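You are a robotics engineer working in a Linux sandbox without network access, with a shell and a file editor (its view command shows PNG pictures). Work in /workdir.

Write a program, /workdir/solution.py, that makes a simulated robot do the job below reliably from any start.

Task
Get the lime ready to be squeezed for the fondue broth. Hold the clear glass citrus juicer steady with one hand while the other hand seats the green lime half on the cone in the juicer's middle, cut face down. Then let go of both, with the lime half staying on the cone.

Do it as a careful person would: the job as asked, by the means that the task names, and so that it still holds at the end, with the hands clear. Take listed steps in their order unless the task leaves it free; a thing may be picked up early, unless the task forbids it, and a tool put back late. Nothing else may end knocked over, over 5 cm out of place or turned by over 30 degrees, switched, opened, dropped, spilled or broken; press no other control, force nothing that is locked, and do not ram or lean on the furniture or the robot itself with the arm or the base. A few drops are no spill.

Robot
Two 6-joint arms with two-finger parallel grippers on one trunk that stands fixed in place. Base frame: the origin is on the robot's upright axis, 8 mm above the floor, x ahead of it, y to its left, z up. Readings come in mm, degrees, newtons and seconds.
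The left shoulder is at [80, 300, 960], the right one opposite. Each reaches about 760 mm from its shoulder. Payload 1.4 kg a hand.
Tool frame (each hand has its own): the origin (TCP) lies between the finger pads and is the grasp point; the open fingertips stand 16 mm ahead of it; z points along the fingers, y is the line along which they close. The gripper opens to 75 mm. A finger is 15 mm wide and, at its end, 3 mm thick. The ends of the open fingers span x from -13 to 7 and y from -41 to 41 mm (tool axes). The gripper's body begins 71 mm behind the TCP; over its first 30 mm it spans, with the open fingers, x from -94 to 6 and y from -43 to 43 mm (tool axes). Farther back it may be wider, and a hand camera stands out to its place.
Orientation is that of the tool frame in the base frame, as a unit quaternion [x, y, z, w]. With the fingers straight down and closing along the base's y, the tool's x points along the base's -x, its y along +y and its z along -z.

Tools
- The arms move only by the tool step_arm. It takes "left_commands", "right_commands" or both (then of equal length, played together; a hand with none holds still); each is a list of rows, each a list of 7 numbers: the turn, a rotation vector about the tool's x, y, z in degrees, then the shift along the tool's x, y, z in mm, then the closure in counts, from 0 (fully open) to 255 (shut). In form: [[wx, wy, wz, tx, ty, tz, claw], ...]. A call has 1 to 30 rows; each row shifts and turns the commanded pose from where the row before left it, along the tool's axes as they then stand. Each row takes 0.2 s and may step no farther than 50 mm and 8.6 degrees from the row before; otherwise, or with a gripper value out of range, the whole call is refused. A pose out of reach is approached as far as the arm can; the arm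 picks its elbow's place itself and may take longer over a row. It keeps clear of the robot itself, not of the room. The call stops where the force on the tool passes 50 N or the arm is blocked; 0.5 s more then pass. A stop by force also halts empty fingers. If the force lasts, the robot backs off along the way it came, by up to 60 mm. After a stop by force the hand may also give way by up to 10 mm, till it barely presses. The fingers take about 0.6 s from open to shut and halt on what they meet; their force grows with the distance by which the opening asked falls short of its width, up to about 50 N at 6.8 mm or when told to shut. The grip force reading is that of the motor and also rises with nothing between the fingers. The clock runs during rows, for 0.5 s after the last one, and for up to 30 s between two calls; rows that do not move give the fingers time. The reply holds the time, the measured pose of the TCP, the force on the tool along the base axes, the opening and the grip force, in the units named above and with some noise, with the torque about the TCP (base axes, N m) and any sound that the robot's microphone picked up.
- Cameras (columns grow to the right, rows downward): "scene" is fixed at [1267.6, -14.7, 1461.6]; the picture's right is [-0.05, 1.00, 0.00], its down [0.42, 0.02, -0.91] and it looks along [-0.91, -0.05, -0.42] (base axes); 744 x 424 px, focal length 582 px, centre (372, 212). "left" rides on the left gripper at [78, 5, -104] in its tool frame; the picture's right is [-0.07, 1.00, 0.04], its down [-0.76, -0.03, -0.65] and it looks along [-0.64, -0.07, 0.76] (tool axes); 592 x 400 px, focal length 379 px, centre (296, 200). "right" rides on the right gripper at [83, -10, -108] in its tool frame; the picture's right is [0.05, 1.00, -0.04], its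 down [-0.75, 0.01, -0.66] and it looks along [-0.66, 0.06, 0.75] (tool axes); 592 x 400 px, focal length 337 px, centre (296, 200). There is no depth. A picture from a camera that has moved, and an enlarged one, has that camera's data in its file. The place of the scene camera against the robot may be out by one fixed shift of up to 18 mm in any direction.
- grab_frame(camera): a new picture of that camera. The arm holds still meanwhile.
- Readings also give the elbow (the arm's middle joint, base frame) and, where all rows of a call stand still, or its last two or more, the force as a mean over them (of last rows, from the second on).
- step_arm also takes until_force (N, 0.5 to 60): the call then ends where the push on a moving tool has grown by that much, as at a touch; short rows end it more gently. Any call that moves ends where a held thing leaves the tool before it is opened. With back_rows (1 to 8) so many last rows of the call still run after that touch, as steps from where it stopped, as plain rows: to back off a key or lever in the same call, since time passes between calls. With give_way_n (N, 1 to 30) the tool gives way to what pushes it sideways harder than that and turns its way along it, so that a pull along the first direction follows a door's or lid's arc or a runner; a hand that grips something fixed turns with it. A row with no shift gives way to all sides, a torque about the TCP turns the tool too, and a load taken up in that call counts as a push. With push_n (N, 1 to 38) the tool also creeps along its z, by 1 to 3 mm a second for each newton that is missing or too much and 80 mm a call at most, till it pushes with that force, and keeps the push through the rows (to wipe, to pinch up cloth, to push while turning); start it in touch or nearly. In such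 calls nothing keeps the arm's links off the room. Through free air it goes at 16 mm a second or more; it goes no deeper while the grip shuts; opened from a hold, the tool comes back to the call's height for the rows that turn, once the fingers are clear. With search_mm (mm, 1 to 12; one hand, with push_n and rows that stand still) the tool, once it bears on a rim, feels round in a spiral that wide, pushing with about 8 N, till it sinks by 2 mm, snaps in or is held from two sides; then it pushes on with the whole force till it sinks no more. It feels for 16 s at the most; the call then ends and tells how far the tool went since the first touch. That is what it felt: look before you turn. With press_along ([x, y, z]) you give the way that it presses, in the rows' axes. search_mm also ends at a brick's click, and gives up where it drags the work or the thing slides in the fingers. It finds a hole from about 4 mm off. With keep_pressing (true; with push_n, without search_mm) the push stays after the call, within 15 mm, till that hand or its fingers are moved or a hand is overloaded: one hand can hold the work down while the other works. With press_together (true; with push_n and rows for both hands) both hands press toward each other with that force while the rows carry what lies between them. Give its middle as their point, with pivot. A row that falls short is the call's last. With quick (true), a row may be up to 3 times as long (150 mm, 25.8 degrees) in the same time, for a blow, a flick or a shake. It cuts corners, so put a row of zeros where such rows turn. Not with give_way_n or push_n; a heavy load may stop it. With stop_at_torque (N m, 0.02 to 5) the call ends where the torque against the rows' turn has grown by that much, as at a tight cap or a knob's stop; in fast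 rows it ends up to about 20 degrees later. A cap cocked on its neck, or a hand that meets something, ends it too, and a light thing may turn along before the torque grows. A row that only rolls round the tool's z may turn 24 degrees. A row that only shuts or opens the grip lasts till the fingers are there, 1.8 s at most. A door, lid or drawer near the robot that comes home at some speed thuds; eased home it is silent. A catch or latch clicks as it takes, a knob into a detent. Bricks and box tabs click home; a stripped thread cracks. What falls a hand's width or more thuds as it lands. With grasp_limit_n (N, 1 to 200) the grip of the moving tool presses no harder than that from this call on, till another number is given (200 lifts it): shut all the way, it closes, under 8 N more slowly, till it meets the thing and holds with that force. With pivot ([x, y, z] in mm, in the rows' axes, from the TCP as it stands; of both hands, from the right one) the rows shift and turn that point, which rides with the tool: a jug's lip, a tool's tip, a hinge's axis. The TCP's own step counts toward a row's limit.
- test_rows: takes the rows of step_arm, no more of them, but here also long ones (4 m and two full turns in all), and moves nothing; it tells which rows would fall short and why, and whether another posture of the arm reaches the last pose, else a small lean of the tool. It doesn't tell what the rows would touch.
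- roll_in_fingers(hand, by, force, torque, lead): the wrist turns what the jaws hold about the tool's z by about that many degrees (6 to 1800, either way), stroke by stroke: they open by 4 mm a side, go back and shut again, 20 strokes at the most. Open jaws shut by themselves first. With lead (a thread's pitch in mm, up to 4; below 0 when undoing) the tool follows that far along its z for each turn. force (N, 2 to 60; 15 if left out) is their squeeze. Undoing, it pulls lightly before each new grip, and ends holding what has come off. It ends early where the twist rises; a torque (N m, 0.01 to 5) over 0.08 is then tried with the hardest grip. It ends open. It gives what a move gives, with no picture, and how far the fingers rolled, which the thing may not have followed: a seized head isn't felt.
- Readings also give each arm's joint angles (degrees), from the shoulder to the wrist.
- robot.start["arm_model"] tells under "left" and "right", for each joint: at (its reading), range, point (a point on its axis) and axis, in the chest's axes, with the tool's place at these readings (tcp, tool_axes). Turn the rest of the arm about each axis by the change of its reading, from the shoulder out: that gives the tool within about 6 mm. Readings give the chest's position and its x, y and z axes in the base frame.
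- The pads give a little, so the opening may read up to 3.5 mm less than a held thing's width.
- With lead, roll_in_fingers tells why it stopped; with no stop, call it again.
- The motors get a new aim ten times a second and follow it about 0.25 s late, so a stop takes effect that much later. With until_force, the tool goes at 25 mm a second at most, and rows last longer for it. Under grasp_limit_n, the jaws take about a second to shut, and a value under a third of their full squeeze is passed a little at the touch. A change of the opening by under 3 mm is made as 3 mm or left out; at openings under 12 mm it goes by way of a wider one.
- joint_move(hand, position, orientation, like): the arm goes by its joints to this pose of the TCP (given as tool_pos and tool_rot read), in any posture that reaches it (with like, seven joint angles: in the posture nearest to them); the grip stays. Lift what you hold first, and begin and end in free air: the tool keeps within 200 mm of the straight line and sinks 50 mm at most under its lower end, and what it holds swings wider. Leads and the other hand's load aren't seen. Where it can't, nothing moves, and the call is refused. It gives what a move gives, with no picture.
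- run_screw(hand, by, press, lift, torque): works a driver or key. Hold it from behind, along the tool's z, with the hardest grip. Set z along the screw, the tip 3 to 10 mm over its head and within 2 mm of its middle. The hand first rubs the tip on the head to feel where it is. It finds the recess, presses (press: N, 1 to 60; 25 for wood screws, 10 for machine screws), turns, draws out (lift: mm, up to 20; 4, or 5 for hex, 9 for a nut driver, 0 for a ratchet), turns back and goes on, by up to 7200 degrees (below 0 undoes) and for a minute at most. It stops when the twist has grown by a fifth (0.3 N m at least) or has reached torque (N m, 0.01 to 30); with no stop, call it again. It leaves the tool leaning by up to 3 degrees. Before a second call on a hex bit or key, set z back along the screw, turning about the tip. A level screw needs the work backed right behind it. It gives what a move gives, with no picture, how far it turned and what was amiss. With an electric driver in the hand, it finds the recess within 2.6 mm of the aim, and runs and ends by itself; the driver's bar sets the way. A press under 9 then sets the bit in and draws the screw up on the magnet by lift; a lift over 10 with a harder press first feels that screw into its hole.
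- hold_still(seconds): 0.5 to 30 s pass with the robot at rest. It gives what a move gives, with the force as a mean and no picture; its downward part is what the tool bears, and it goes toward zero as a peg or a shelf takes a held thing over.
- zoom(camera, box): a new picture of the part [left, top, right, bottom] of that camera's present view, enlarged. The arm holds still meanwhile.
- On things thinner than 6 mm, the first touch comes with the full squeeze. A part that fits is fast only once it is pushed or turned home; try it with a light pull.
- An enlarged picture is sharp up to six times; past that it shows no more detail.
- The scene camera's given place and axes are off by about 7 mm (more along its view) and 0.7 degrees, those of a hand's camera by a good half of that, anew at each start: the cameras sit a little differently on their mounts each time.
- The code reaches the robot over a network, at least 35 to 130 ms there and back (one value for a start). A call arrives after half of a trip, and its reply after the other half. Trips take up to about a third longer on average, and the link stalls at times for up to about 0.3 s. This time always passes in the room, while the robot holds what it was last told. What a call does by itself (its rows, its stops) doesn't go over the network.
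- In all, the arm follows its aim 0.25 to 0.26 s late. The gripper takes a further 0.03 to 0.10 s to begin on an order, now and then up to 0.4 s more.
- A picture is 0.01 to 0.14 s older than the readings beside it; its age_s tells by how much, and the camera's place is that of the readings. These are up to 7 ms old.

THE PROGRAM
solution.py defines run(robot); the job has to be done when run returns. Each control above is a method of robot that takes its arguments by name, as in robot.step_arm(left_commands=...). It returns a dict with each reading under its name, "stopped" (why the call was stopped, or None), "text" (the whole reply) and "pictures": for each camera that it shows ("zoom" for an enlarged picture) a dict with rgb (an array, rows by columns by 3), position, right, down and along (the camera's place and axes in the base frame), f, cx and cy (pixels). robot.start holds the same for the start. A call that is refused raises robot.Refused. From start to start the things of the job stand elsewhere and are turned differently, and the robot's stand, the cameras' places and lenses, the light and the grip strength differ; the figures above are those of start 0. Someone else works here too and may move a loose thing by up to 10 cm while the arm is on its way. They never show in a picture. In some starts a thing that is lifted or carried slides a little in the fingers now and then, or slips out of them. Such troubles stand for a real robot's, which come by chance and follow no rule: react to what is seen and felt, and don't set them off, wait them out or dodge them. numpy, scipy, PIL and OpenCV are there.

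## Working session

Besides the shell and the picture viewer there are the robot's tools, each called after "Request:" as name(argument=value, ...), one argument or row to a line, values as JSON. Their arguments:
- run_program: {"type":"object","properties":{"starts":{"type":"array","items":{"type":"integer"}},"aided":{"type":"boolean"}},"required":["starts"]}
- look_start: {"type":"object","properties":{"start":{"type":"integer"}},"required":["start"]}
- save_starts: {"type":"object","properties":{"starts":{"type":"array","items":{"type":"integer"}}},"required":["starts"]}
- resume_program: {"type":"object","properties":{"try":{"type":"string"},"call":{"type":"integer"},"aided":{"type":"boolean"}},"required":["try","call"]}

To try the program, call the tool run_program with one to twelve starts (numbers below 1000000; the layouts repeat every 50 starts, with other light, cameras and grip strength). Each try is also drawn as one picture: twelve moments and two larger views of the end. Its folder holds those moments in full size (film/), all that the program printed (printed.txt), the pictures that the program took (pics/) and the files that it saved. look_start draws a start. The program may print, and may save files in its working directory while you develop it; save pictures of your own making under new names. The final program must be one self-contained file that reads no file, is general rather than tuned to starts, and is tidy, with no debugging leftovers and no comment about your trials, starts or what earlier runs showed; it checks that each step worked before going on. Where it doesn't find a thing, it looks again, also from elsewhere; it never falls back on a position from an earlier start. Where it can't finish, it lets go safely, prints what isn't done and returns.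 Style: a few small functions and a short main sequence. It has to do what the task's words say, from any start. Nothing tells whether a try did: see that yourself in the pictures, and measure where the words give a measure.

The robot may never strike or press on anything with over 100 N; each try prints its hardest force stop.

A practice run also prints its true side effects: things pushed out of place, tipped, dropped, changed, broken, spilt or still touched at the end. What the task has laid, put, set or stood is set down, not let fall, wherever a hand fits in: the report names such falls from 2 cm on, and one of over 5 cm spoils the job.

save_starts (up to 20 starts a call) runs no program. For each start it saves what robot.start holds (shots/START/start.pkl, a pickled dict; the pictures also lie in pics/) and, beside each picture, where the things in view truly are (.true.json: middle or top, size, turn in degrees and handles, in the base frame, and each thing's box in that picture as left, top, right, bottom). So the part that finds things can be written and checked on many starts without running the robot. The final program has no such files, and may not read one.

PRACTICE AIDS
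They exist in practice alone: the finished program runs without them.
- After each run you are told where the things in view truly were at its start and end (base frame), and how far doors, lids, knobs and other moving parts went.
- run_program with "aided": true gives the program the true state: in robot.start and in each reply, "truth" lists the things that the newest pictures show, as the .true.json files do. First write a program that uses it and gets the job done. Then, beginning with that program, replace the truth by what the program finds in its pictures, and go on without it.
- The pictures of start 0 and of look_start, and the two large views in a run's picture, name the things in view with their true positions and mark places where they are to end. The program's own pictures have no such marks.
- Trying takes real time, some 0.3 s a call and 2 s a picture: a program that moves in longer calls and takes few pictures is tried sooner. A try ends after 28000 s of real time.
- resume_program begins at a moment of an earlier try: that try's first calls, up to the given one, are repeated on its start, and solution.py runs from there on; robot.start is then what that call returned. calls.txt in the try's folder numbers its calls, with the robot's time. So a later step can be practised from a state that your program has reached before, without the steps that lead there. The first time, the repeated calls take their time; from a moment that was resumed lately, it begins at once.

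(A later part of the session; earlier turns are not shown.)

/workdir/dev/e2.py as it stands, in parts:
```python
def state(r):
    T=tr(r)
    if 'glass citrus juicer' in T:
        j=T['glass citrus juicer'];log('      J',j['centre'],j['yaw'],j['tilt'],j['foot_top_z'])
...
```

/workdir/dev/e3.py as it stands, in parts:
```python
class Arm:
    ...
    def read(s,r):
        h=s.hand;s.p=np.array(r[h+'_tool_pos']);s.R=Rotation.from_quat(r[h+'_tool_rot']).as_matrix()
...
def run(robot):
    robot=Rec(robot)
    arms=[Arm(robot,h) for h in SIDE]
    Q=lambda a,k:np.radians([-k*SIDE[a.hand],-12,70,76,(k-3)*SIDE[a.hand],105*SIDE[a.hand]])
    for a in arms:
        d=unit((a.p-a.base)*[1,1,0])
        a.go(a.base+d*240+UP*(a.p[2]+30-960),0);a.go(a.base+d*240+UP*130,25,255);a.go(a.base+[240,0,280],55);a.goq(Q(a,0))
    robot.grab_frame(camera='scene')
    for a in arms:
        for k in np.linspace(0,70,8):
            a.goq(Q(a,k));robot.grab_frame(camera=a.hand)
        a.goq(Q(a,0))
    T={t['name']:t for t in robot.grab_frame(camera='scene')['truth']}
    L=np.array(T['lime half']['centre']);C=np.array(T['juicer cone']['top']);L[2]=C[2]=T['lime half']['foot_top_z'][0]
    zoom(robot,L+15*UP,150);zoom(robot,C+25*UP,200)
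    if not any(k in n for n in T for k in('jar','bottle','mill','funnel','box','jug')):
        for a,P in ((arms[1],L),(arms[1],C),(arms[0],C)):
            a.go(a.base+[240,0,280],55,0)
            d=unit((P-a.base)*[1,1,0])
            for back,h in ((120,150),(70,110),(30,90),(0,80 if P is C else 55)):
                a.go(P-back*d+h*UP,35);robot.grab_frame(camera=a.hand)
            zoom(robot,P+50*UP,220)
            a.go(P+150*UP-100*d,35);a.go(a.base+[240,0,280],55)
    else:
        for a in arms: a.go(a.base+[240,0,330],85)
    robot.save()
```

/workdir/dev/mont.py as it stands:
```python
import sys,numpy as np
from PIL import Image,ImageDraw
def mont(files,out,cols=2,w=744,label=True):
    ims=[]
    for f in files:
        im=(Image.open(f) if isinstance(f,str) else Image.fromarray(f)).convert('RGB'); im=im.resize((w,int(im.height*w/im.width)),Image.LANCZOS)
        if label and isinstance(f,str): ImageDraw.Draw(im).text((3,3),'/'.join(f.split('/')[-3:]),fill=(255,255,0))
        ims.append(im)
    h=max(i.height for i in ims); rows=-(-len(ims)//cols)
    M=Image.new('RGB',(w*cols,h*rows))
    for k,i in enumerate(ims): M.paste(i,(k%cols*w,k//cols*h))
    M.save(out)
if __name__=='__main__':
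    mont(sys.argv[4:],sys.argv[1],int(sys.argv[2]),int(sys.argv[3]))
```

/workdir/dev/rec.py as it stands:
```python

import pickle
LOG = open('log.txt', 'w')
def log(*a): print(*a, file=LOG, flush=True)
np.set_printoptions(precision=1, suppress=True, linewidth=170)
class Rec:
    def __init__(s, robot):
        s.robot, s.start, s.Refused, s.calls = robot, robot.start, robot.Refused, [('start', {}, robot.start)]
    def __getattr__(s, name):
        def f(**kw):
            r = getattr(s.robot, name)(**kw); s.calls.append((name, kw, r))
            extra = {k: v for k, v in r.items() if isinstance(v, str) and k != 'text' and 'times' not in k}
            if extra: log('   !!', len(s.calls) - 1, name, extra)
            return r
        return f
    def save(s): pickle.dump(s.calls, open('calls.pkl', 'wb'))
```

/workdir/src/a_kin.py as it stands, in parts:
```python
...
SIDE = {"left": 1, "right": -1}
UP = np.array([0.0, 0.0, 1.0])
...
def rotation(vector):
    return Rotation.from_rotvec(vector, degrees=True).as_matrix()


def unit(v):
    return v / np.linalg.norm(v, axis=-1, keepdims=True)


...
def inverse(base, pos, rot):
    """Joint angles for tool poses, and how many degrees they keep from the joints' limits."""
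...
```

View /workdir/dev/v.png

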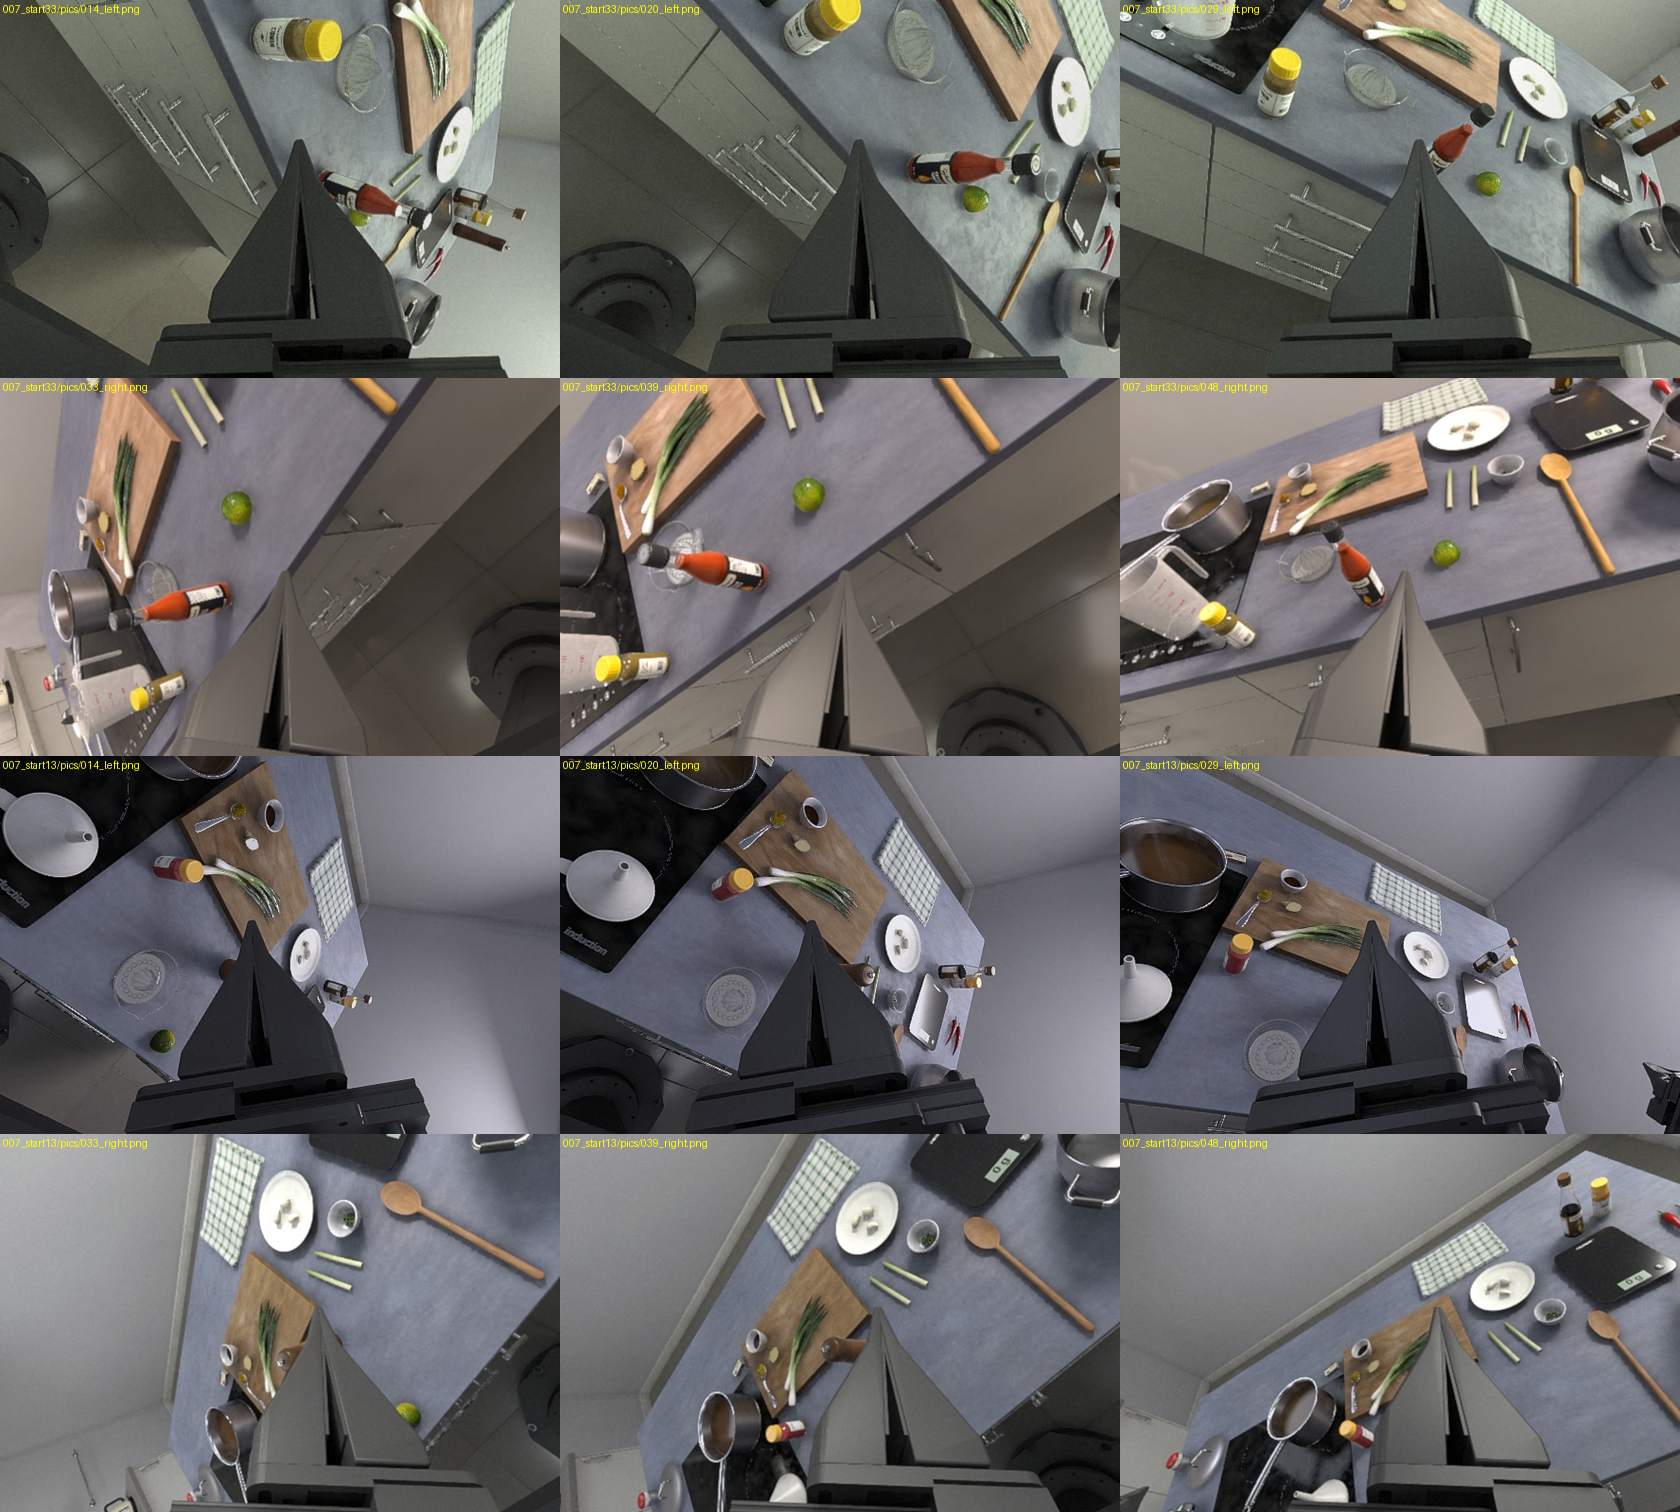

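```bash
cd /workdir; sed -i "s/and 'times' not in k}/and 'times' not in k and k != 'taken'}/" dev/rec.py
cat > src/b_view.py <<'E'


class View:
    """A picture with its camera; a hand camera's view also keeps the TCP that it was taken with."""

    def __init__(self, picture, tcp=None, hidden=()):
        self.rgb, self.f, self.tcp = picture["rgb"], picture["f"], tcp
        self.centre = np.array([picture["cx"], picture["cy"]]) - 0.5
        self.pos = np.array(picture["position"], float)
        self.rot = Rotation.from_matrix(np.column_stack([picture[k] for k in ("right", "down", "along")])).as_matrix()
        self.grey = cv2.cvtColor(self.rgb, cv2.COLOR_RGB2GRAY)
        self.free = np.ones(self.grey.shape, np.uint8)
        for corners in hidden:
            cv2.fillConvexPoly(self.free, cv2.convexHull(self.project(corners).astype(np.int32)), 0)

    def project(self, points):
        local = (points - self.pos) @ self.rot
        return self.centre + self.f * local[..., :2] / np.maximum(local[..., 2:], 1)

    def rays(self, pixels):
        flat = (pixels - self.centre) / self.f
        return unit(np.concatenate([flat, np.ones_like(flat[..., :1])], -1) @ self.rot.T)

    def on_plane(self, pixels, z):
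        rays = self.rays(pixels)
        return self.pos + rays * (z - self.pos[2]) / np.minimum(rays[..., 2:], -1e-3)

    def sample(self, image, points):
        pixels = np.clip(self.project(points), -1e4, 1e4).astype(np.float32)
        return cv2.remap(image, pixels, None, cv2.INTER_LINEAR)

    def homography(self, z):
        """Takes (x, y) on the level plane at height z to pixels."""
        lens = np.array([[self.f, 0, self.centre[0]], [0, self.f, self.centre[1]], [0, 0, 1]])
        return lens @ self.rot.T @ np.column_stack([[1, 0, 0], [0, 1, 0], z * UP - self.pos])


def gripper_outline(width):
    """Corners of the two fingers and of the gripper's body, in tool axes, with some margin."""
    finger = np.array([[10, -5, 21], [10, 9, 21], [-16, -5, 21], [12, 20, -15], [12, 40, -42], [10, 40, -70],
                       [10, -8, -70], [-95, -8, -55], [-95, 45, -55]]) + [0, width / 2, 0]
    body = np.array([[x, y, z] for x in (-97, 9) for y in (-56, 56) for z in (-66, -85)])
    rack = np.array([[x, y, -48] for x in (-70, -15) for y in (-width / 2 - 40, width / 2 + 40)])
    return finger, finger * [1, -1, 1], np.vstack([body, rack])
E
cat > dev/load.py <<'E'
import pickle,json,sys,time
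sys.path.insert(0,'/workdir/dev')
from mont import mont
np.set_printoptions(precision=1,suppress=True,linewidth=170)
def load(run):
    calls=pickle.load(open(f'/workdir/runs/{run}/calls.pkl','rb'));out=[];last=None;T={}
    for i,(name,kw,r) in enumerate(calls):
        if 'left_tool_pos' in r: last=r
        T={**T,**{t['name']:t for t in r.get('truth',[])}}
        for cam,p in r['pictures'].items():
            h=kw.get('camera',cam)
            if h in SIDE:
                P=np.array(last[h+'_tool_pos']);R=Rotation.from_quat(last[h+'_tool_rot']).as_matrix()
                v=View(p,P,[P+c@R.T for c in gripper_outline(last[h+'_grip_width'])]);v.R=R;v.q=inverse(np.array([60,300*SIDE[h],960.]),P,R)[0];v.w=last[h+'_grip_width']
            else: v=View(p)
            v.cam=cam;v.hand=h;v.T=T;v.i=i;out.append(v)
    return out
E
cat > dev/t2.py <<'E'
for f in ('src/a_kin.py','src/b_view.py','dev/load.py'): exec(open('/workdir/'+f).read())
def track(views,z):
    tracks=np.zeros((len(views),0,2),np.float32)
    clahe=cv2.createCLAHE(3.0,(4,4))
    for i,(a,b) in enumerate(zip(views,views[1:])):
        A,B=clahe.apply(a.grey),clahe.apply(b.grey)
        room=cv2.erode(a.free,np.ones((15,15)),borderValue=0)
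        for p in tracks[i][np.isfinite(tracks[i,:,0])]: cv2.circle(room,tuple(p.astype(int)),8,0,-1)
        new=cv2.goodFeaturesToTrack(cv2.GaussianBlur(a.grey,(0,0),1),150,0.01,8,mask=room,blockSize=5)
        add=np.full((len(views),len(new),2),np.nan,np.float32);add[i]=new[:,0];tracks=np.concatenate([tracks,add],1)
        live=np.flatnonzero(np.isfinite(tracks[i,:,0]))
        H=b.homography(z)@np.linalg.inv(a.homography(z))
        W=cv2.warpPerspective(b.grey,H,A.shape[::-1],flags=cv2.WARP_INVERSE_MAP|cv2.INTER_CUBIC,borderMode=cv2.BORDER_REPLICATE)
        A=a.grey
        p,ok,_=cv2.calcOpticalFlowPyrLK(A,W,tracks[i,live],None,winSize=(13,13),maxLevel=2)
        back,ok2,_=cv2.calcOpticalFlowPyrLK(W,A,p,None,winSize=(13,13),maxLevel=2)
        p=cv2.perspectiveTransform(p[None],H)
        inside=cv2.remap(cv2.erode(b.free,np.ones((15,15)),borderValue=0),p,None,cv2.INTER_NEAREST)[0]
        good=(ok[:,0]&ok2[:,0]&inside>0)&(np.linalg.norm(back-tracks[i,live],axis=1)<.4)
        tracks[i+1,live[good]]=p[0,good]
    return tracks[:,np.isfinite(tracks[...,0]).sum(0)>=3]
def tri(pos,rays,seen):
    across=(np.eye(3)-rays[...,None]*rays[...,None,:])*seen[...,None,None]
    X=np.linalg.solve(across.sum(0),(across@pos[:,None,:,None]).sum(0))[...,0]
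    return X,np.cross(unit(X-pos[:,None]),rays)[seen]
def limemask(v):
    c=cv2.GaussianBlur(v.rgb.astype(np.float32),(0,0),.7)+2
    return ((c[...,2]<.6*c[...,1])&(c[...,0]<1.25*c[...,1])).astype(np.uint8)
if __name__=='__main__':
 for s in (0,16,23,1,13):
  V=load(f'007_start{s}')
  for h in SIDE:
    vs=[v for v in V if v.cam==h and v.i>0][:8]
    z0=vs[0].T['lime half']['foot_top_z'][0]
    t=track(vs,z0+20);seen=np.isfinite(t[...,0]);rays=np.array([v.rays(np.nan_to_num(p).astype(float)) for v,p in zip(vs,t)])
    P=np.array([v.tcp for v in vs]);R=np.array([v.R for v in vs]);C=np.array([v.pos for v in vs])
    def poses(x):
        x=x.reshape(-1,6);E=R@rotation(x[0,:3]+x[1:,:3])@R.transpose(0,2,1)
        return P+x[1:,3:]+(E@(C-P)[...,None])[...,0],E
    def res(x):
        c,E=poses(x);X,r=tri(c,rays@E.transpose(0,2,1),seen)
        return np.r_[r.ravel()*360/.3,(x.reshape(-1,6)/([[5]*6]+[[1,1,1,1.5,1.5,1.5]]*8)).ravel()]
    t0=time.time();o=optimize.least_squares(res,np.zeros(54),loss='soft_l1',max_nfev=25)
    c,E=poses(o.x);X,r=tri(c,rays@E.transpose(0,2,1),seen)
    x=o.x.reshape(-1,6)
    print(s,h,t.shape[1],'px',round(np.median(np.linalg.norm(r,axis=1))*360,2),'rot tool',(x[0,:3]+x[[1,3,5,8],:3]).round(1).tolist(),'dp',abs(x[1:,3:]).max().round(1),'z',np.percentile(X[:,2]-z0,[25,50,75]),round(time.time()-t0,1))
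E
python3 dev/t2.py
```

```text
0 left 217 px 0.21 rot tool [[1.3, 0.9, 2.3], [1.3, 1.3, 3.1], [0.9, 1.8, 4.2], [0.0, 2.4, 5.5]] dp 1.1 z [20.4 28.7 44.4] 0.4
0 right 175 px 0.28 rot tool [[1.7, 1.5, 2.1], [1.4, 1.8, 2.3], [0.7, 2.3, 2.7], [-0.3, 3.1, 2.6]] dp 1.1 z [34.  49.  66.2] 0.4
16 left 270 px 0.18 rot tool [[-0.8, -0.8, -3.4], [-0.7, -0.8, -3.5], [-0.6, -0.6, -3.6], [-0.1, -0.3, -3.5]] dp 1.2 z [11.2 23.1 34. ] 0.4
16 right 146 px 0.23 rot tool [[-0.3, 1.2, -1.9], [-0.6, 1.9, -2.6], [-0.4, 2.6, -3.4], [0.2, 3.3, -4.7]] dp 1.8 z [31.3 47.3 62.3] 0.3
23 left 260 px 0.17 rot tool [[-1.2, -3.7, -3.2], [-1.2, -3.0, -2.6], [-1.2, -2.2, -1.9], [-1.5, -0.8, -1.0]] dp 0.9 z [52.8 60.8 72.5] 0.4
23 right 160 px 0.21 rot tool [[3.0, -0.8, 6.5], [3.2, -1.3, 8.2], [2.8, -1.6, 9.8], [0.2, -1.5, 11.8]] dp 8.0 z [-22.3   0.9  20. ] 0.3
1 left 276 px 0.2 rot tool [[-0.5, 0.7, -1.7], [-0.2, 1.5, -0.9], [0.0, 2.4, 0.0], [-0.5, 3.4, 1.7]] dp 2.4 z [30.8 51.3 62.5] 0.8
1 right 168 px 0.42 rot tool [[1.9, 0.6, 1.8], [1.4, 1.7, 1.3], [1.1, 2.7, 0.6], [1.2, 3.9, -0.4]] dp 1.6 z [53.2 71.7 96.8] 0.3
13 left 227 px 0.17 rot tool [[-1.5, 0.3, -6.2], [-1.3, 0.3, -6.4], [-1.0, 0.5, -6.5], [-0.6, 0.9, -6.2]] dp 1.3 z [17.8 26.1 44.5] 0.4
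13 right 222 px 0.15 rot tool [[-0.3, 4.1, 0.1], [-0.4, 3.8, 0.5], [-0.8, 3.8, 0.7], [-0.9, 3.9, 0.9]] dp 0.7 z [-8.2  5.9 18.9] 0.4
```

```bash
cd /workdir
python3 dev/mont.py dev/v.png 4 440 $(ls runs/007_start23/pics/*.png | grep -v -e scene -e zoom -e 000_ | tail -n 12) $(ls runs/007_start16/pics/*.png | grep -v -e scene -e zoom -e 000_ | tail -n 8)
```

```text
(no output)
```

View /workdir/dev/v.png

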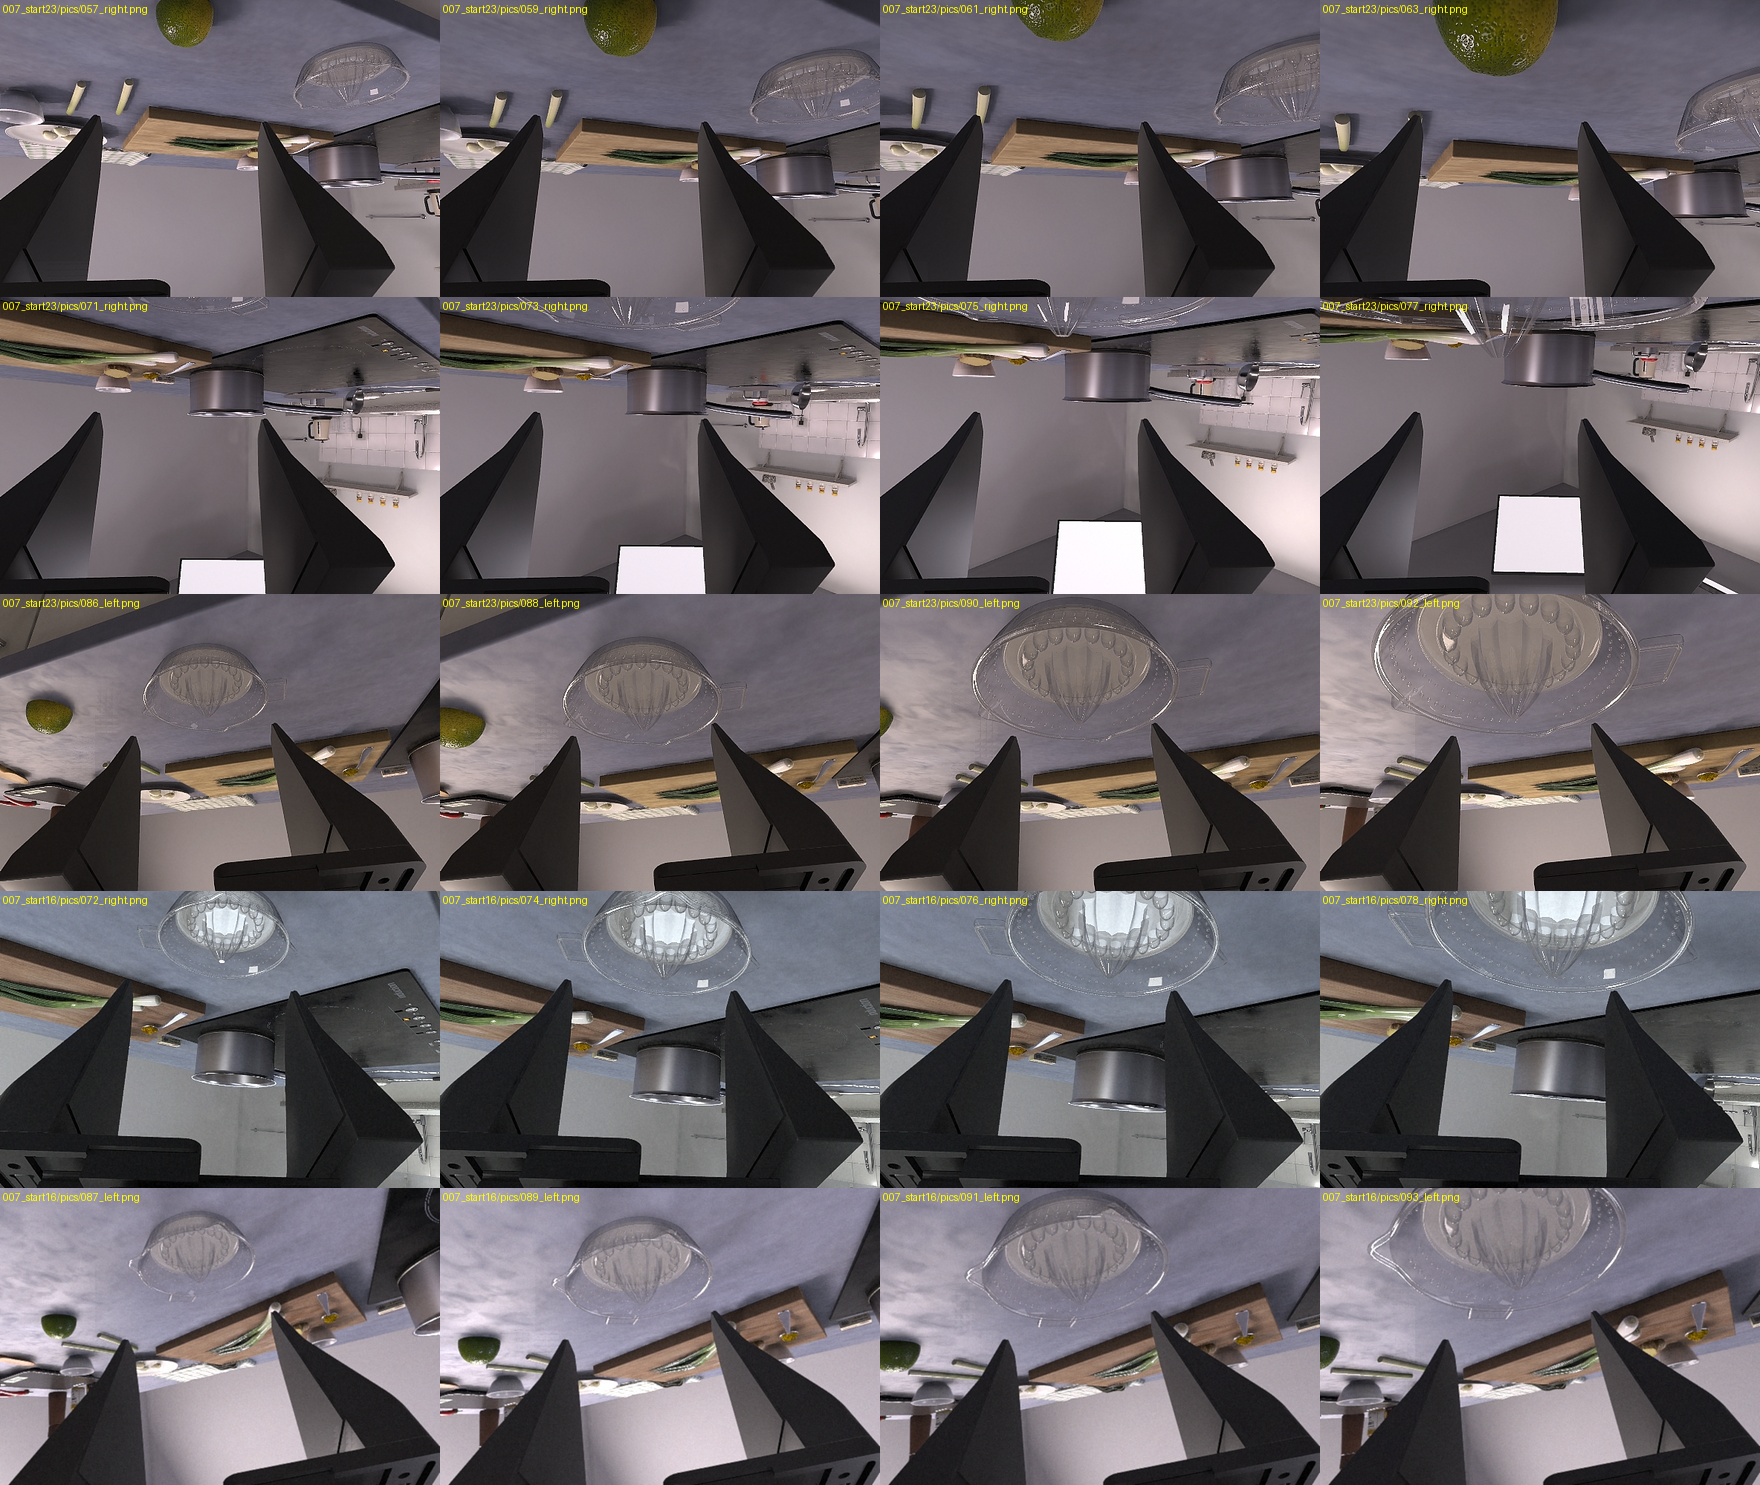

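```bash
cd /workdir; cat > dev/t3.py <<'E'
for f in ('src/a_kin.py','src/b_view.py','dev/load.py'): exec(open('/workdir/'+f).read())
def edges(v,blur):
    g=cv2.GaussianBlur(np.log(v.grey.astype(np.float32)+20),(0,0),.8)
    gy,gx=np.gradient(g);e=gx*gx+gy*gy
    w=v.free/(cv2.GaussianBlur(e,(0,0),1.0)+4*np.median(e))
    return cv2.GaussianBlur(np.dstack([(gy*gy-gx*gx)*w,-2*gx*gy*w]),(0,0),blur)
A=np.linspace(0,2*np.pi,72,endpoint=False);CIRC=np.c_[np.cos(A),np.sin(A),0*A]
def ring(v,E,pts):
    px=v.project(pts).astype(np.float32);t=unit(np.roll(px,1,1)-np.roll(px,-1,1))
    e=cv2.remap(E,px,None,cv2.INTER_LINEAR)
    return (e[...,0]*(t[...,0]**2-t[...,1]**2)+e[...,1]*2*t[...,0]*t[...,1]).mean(1)
if __name__=='__main__':
  acc=0;ims=[]
  for s in (0,16,23,25,1,10,13,24,33,8):
    v=[v for v in load(f'007_start{s}') if v.cam=='zoom'][1]
    J=v.T['glass citrus juicer'];k=J['size'][1]/157;C=np.array(v.T['juicer cone']['top']);C[2]=J['foot_top_z'][0]
    c=C+43*k*UP;a=unit(c-v.pos);e1=unit(np.cross(a,UP));e2=np.cross(a,e1);r=69.
    for blur,span,n in((4,36,25),(2,4,13),(1.5,1,11)):
        E=edges(v,blur);g=np.linspace(-span,span,n);G=np.stack(np.meshgrid(g,g,np.linspace(-1,1,9)*min(span,4)),-1).reshape(-1,3)
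        cs=c+G[:,:1]*e1+G[:,1:2]*e2;rs=r+G[:,2]
        sc=ring(v,E,cs[:,None]+CIRC*rs[:,None,None]*k);i=sc.argmax();c,r=cs[i],rs[i]
    print(s,c-C,round(r,1),sc[i].round(2))
    rr,hh=np.meshgrid(np.arange(10,80,.5),np.arange(15,-55,-.5))
    acc=acc+ring(v,edges(v,.7),c+k*(CIRC*rr.reshape(-1,1,1)+UP*hh.reshape(-1,1,1))).reshape(rr.shape)/10
  m=(acc==ndimage.maximum_filter(acc,5))&(acc>.12)
  print([(rr[i,j],hh[i,j],round(float(acc[i,j]),2)) for i,j in zip(*np.nonzero(m))].__repr__().replace('np.float64',''))
  cv2.imwrite('/workdir/dev/v.png',cv2.resize(np.clip(acc*500,0,255).astype(np.uint8),None,fx=3,fy=3))
E
python3 dev/t3.py
```

```text
0 [  6.1 -13.8  30.1] 68.0 0.44
16 [12.5  7.9 28.4] 67.5 0.44
23 [ 3.2 -5.9 28.6] 67.8 0.5
25 [  1.4 -13.2  32.1] 66.2 0.54
1 [ 4.8  3.7 38.9] 68.5 0.51
10 [10.7  8.7 24. ] 70.8 0.53
13 [ 0.4  3.9 36.3] 67.5 0.55
24 [ 4.2 -0.3 35.8] 67.8 0.5
33 [-1.5 -4.  31.7] 67.8 0.53
8 [-6.2 -3.8 43.3] 67.0 0.57
[((53.5), (9.0), 0.15), ((56.0), (6.0), 0.15), ((67.5), (0.0), 0.55), ((76.0), (-6.0), 0.18), ((79.5), (-7.5), 0.2), ((59.0), (-8.0), 0.15), ((76.0), (-12.0), 0.12), ((79.5), (-12.0), 0.13), ((65.0), (-15.5), 0.13), ((39.0), (-16.0), 0.17), ((36.5), (-17.0), 0.17), ((43.5), (-19.5), 0.15), ((63.5), (-19.5), 0.16), ((44.5), (-23.5), 0.14), ((52.5), (-26.0), 0.35), ((57.0), (-28.0), 0.38), ((58.5), (-30.5), 0.31), ((44.0), (-31.0), 0.22), ((51.5), (-31.0), 0.31), ((49.5), (-32.5), 0.29), ((57.0), (-32.5), 0.3), ((38.5), (-34.0), 0.17), ((37.0), (-35.0), 0.17), ((54.5), (-35.0), 0.33), ((48.5), (-36.0), 0.23), ((34.0), (-37.0), 0.16), ((41.0), (-37.0), 0.21), ((30.5), (-38.5), 0.15), ((46.5), (-39.0), 0.24), ((29.0), (-40.0), 0.15), ((35.5), (-40.0), 0.19), ((43.5), (-40.5), 0.25), ((25.0), (-41.0), 0.14), ((21.0), (-43.0), 0.15), ((30.5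), (-43.0), 0.17), ((15.5), (-43.5), 0.15), ((38.0), (-43.5), 0.24), ((24.0), (-44.0), 0.16), ((18.5), (-45.0), 0.16), ((26.0), (-45.5), 0.17), ((16.5), (-47.0), 0.13), ((22.0), (-47.5), 0.15), ((30.5), (-47.5), 0.19), ((25.0), (-48.5), 0.16), ((21.5), (-50.5), 0.12), ((14.5), (-51.5), 0.13), ((12.5), (-53.0), 0.13), ((10.0), (-54.0), 0.17), ((14.0), (-54.5), 0.14)]
```

View /workdir/dev/v.png

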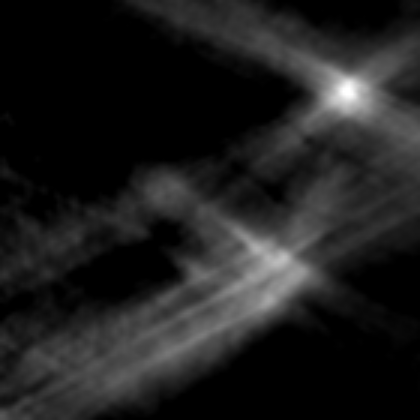

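```bash
cd /workdir
cat > dev/t4.py <<'E'
__name__='x'
exec(open('/workdir/dev/t2.py').read());exec(open('/workdir/dev/t3.py').read())
rng=np.random.default_rng(0)
RINGS=[CIRC*67.5+[0,0,34.5],CIRC*56.5+[0,0,6.5]]
def spot_juicer(v,g,k,reach):
    a=unit(g-v.pos);d=np.linalg.norm(g-v.pos);e1=unit(np.cross(a,UP));B=np.array([e1,np.cross(a,e1),a])
    px=v.f/d
    def score(x,E):
        R=rotation(np.c_[x[:,3:],0*x[:,0]]);c=g+x[:,:3]@B
        return sum(w*ring(v,E,c[:,None]+k*r@R.transpose(0,2,1)) for r,w in zip(RINGS,(.65,.35)))
    x=rng.uniform(-1,1,(6000,5))*[reach,reach,5+.02*d,3,3]
    for blur,sp in((2.5,3),(1.5,2),(1,1.2),(.7,.7),(.7,.4),(.7,.2)):
        sc=score(x,edges(v,max(.8,blur*px)));best=x[np.argsort(-sc)[:10]]
        x=np.repeat(best,70,0)+rng.normal(size=(700,5))*sp*[1,1,d/100,1,1]
    return g+best[0,:3]@B,sc.max(),rotation([*best[0,3:],0])@UP
el=np.radians(np.arange(0,91,10))
DOME=np.concatenate([CIRC[::2]*26.3*np.cos(e)+UP*34*np.sin(e) for e in el])
def spot_lime(v,g,k,reach):
    n,lab,st,cen=cv2.connectedComponentsWithStats(limemask(v));d=np.linalg.norm(g-v.pos);px=v.f/d
    u=v.project(g+15*UP);best=None
    for i in range(1,n):
        if st[i,4]<(18*k*px)**2*2 or np.linalg.norm(cen[i]-u)>reach*px*1.3: continue
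        P=np.argwhere(lab==i)[:,::-1];S=P@CIRC[::3,:2].T;ext=P[S.argmax(0)];h=S.max(0)+.3
        ok=cv2.erode(v.free,np.ones((5,5)),borderValue=0)[ext[:,1],ext[:,0]]>0
        if ok.mean()<.6: continue
        o=optimize.least_squares(lambda c:((v.project(c+k*DOME)@CIRC[::3,:2].T).max(0)-h)[ok],g,loss='soft_l1')
        e=np.abs(o.fun).mean()/px
        if e<1 and abs(np.linalg.norm(o.x-v.pos)/d-1)<.2 and (best is None or e<best[1]): best=o.x,e,ok.mean()
    return best
D={}
for s in (0,16,23,25,1,10,13,24,33,8):
  V=load(f'007_start{s}')
  for h in SIDE:
    vs=[v for v in V if v.cam==h and v.i>0];J=vs[0].T['glass citrus juicer'];z0=J['foot_top_z'][0];k=J['size'][1]/157
    t=track(vs[:8],z0+20);seen=np.isfinite(t[...,0]);rays=np.array([v.rays(np.nan_to_num(p).astype(float))@v.R for v,p in zip(vs,t)])
    obs=[];msg=''
    for i,v in enumerate(vs):
        C=np.array([*v.T['juicer cone']['top'][:2],z0]);L=np.array([*v.T['lime half']['centre'][:2],z0])
        c,sc,nrm=spot_juicer(v,C,k,12+.1*np.linalg.norm(C-v.tcp))
        if sc>.27: obs.append((i,'J',(c-v.pos)@v.R,C,nrm@v.R))
        l=spot_lime(v,L,k,20+.12*np.linalg.norm(L-v.tcp))
        if l: obs.append((i,'L',(l[0]-v.pos)@v.R,L,None))
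        msg+=f' {sc:.2f}'+('L' if l else '')
        if i>=8 and s in(16,25): print('   ',i,'J',c-C,round(sc,2),np.degrees(nrm[:2]),'L',l and l[0]-L)
    print(s,h,msg)
    D[s,h]=dict(q=np.array([v.q for v in vs]),cam=(vs[0].pos-vs[0].tcp)@vs[0].R,rays=rays,seen=seen,obs=obs,z0=z0)
pickle.dump(D,open('/workdir/dev/D.pkl','wb'))
E
time python3 dev/t4.py
```

```text
0 left  0.24 0.26 0.28 0.30 0.29 0.26 0.23 0.20 0.45 0.42 0.33 0.26
0 right  0.07 0.13 0.14 0.17 0.19 0.18 0.21 0.14 0.46L 0.41L 0.38L 0.24L 0.41 0.44 0.37 0.36
    8 J [ 8.6 -0.3 -7.9] 0.49 [-0.2 -1.1] L [ 25.6 -45.6 -36.5]
    9 J [ 7.9 -0.6 -4.9] 0.45 [-0.5 -0.8] L [ 15.  -33.7 -24.6]
    10 J [ 0.9  1.7 -0.2] 0.44 [-0.6 -2.1] L None
    11 J [0.1 2.6 1.1] 0.33 [ 0.7 -2.7] L None
16 left  0.40 0.34 0.31 0.26 0.22 0.24 0.25 0.21 0.49L 0.45L 0.44 0.33
    8 J [-4.  -9.8 33. ] 0.24 [-3.9 -1.6] L [ 6.4  9.7 14.1]
    9 J [29.7 34.8 13.3] 0.17 [-5.7 -3.5] L [ 4.3  8.3 12. ]
    10 J [55.8  4.7 28.9] 0.2 [7.8 8.9] L [7.9 9.8 7.7]
    11 J [45.7 -6.  22.2] 0.12 [6.5 5.9] L [3.1 7.9 7.4]
    12 J [ 2.5 21.1 15. ] 0.49 [-0.2 -3.5] L None
    13 J [ 0.7 17.9 14.5] 0.42 [-0.9 -3.3] L None
    14 J [ 2.2 17.4 15.1] 0.35 [-1.6 -3.2] L None
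    15 J [ 4.9 18.2 16.2] 0.3 [-2.  -3.3] L None
16 right  0.00L 0.00 0.00 0.00 0.00 0.00 0.00 0.00 0.24L 0.17L 0.20L 0.12L 0.49 0.42 0.35 0.30
23 left  0.31 0.33 0.38 0.44 0.46 0.43 0.42 0.42 0.59L 0.54 0.55 0.46
23 right  0.19 0.11 0.14 0.17 0.18 0.20 0.20L 0.18L 0.52L 0.41L 0.32 0.23 0.62 0.63 0.50 0.32
    8 J [-5.8  0.6 -9.2] 0.51 [1.8 0.3] L None
    9 J [-8.1  3.5 -4.3] 0.49 [2.3 0.5] L None
    10 J [-4.8  4.7 -5.1] 0.39 [1.  0.2] L None
    11 J [-3.3  5.1 -2.7] 0.32 [ 0.  -2.5] L None
25 left  0.23 0.15 0.14 0.15 0.20 0.24 0.25 0.26 0.51 0.49 0.39 0.32
    8 J [ 28.7 -75.3  19.1] 0.25 [6.4 5.7] L None
    9 J [ 47.2 -58.  -25.2] 0.12 [10.7  4.3] L None
    10 J [-4.  24.4 14.1] 0.0 [-3.8 -5.1] L None
    11 J [ 30.9  -1.9 -13.2] 0.0 [-3.3 -1.7] L None
    12 J [-4.6 -6.4 -7. ] 0.54 [0.1 1.3] L None
    13 J [ 3.9 -4.3 -7.3] 0.55 [-1.   3.1] L None
    14 J [ 8.8 -3.2 -6.7] 0.52 [-2.2  1.5] L None
    15 J [10.2 -4.8 -3.5] 0.46 [-0.5  2.4] L None
25 right  0.00L 0.00L 0.04L 0.04L 0.08L 0.05L 0.07L 0.00L 0.25 0.12 0.00 0.00 0.54 0.55 0.52 0.46
1 left  0.40 0.36 0.43 0.40 0.42 0.42 0.42 0.42
1 right  0.00 0.02 0.15 0.13 0.20 0.24 0.26 0.25
10 left  0.02 0.03 0.02 0.02 0.04 0.08 0.08 0.08
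10 right  0.00L 0.01L 0.02L 0.02L 0.07L 0.03L 0.04L 0.14L
13 left  0.64 0.50 0.37 0.29 0.18 0.12 0.13 0.18
13 right  0.00 0.00 0.00 0.00 0.00 0.00 0.00 0.00
24 left  0.13 0.18 0.19 0.24 0.28 0.27 0.27 0.29
24 right  0.00 0.06 0.13 0.23 0.28 0.23 0.24 0.17
33 left  0.58 0.59 0.56 0.53 0.53 0.62 0.63 0.60
33 right  0.41L 0.37L 0.33L 0.45L 0.48L 0.55L 0.52L 0.57L
8 left  0.36 0.44 0.47 0.52 0.49L 0.44L 0.42 0.42
8 right  0.25L 0.27L 0.24L 0.25L 0.27L 0.28L 0.34L 0.25L
real	0m24.690s
user	0m25.603s
sys	0m0.821s
```

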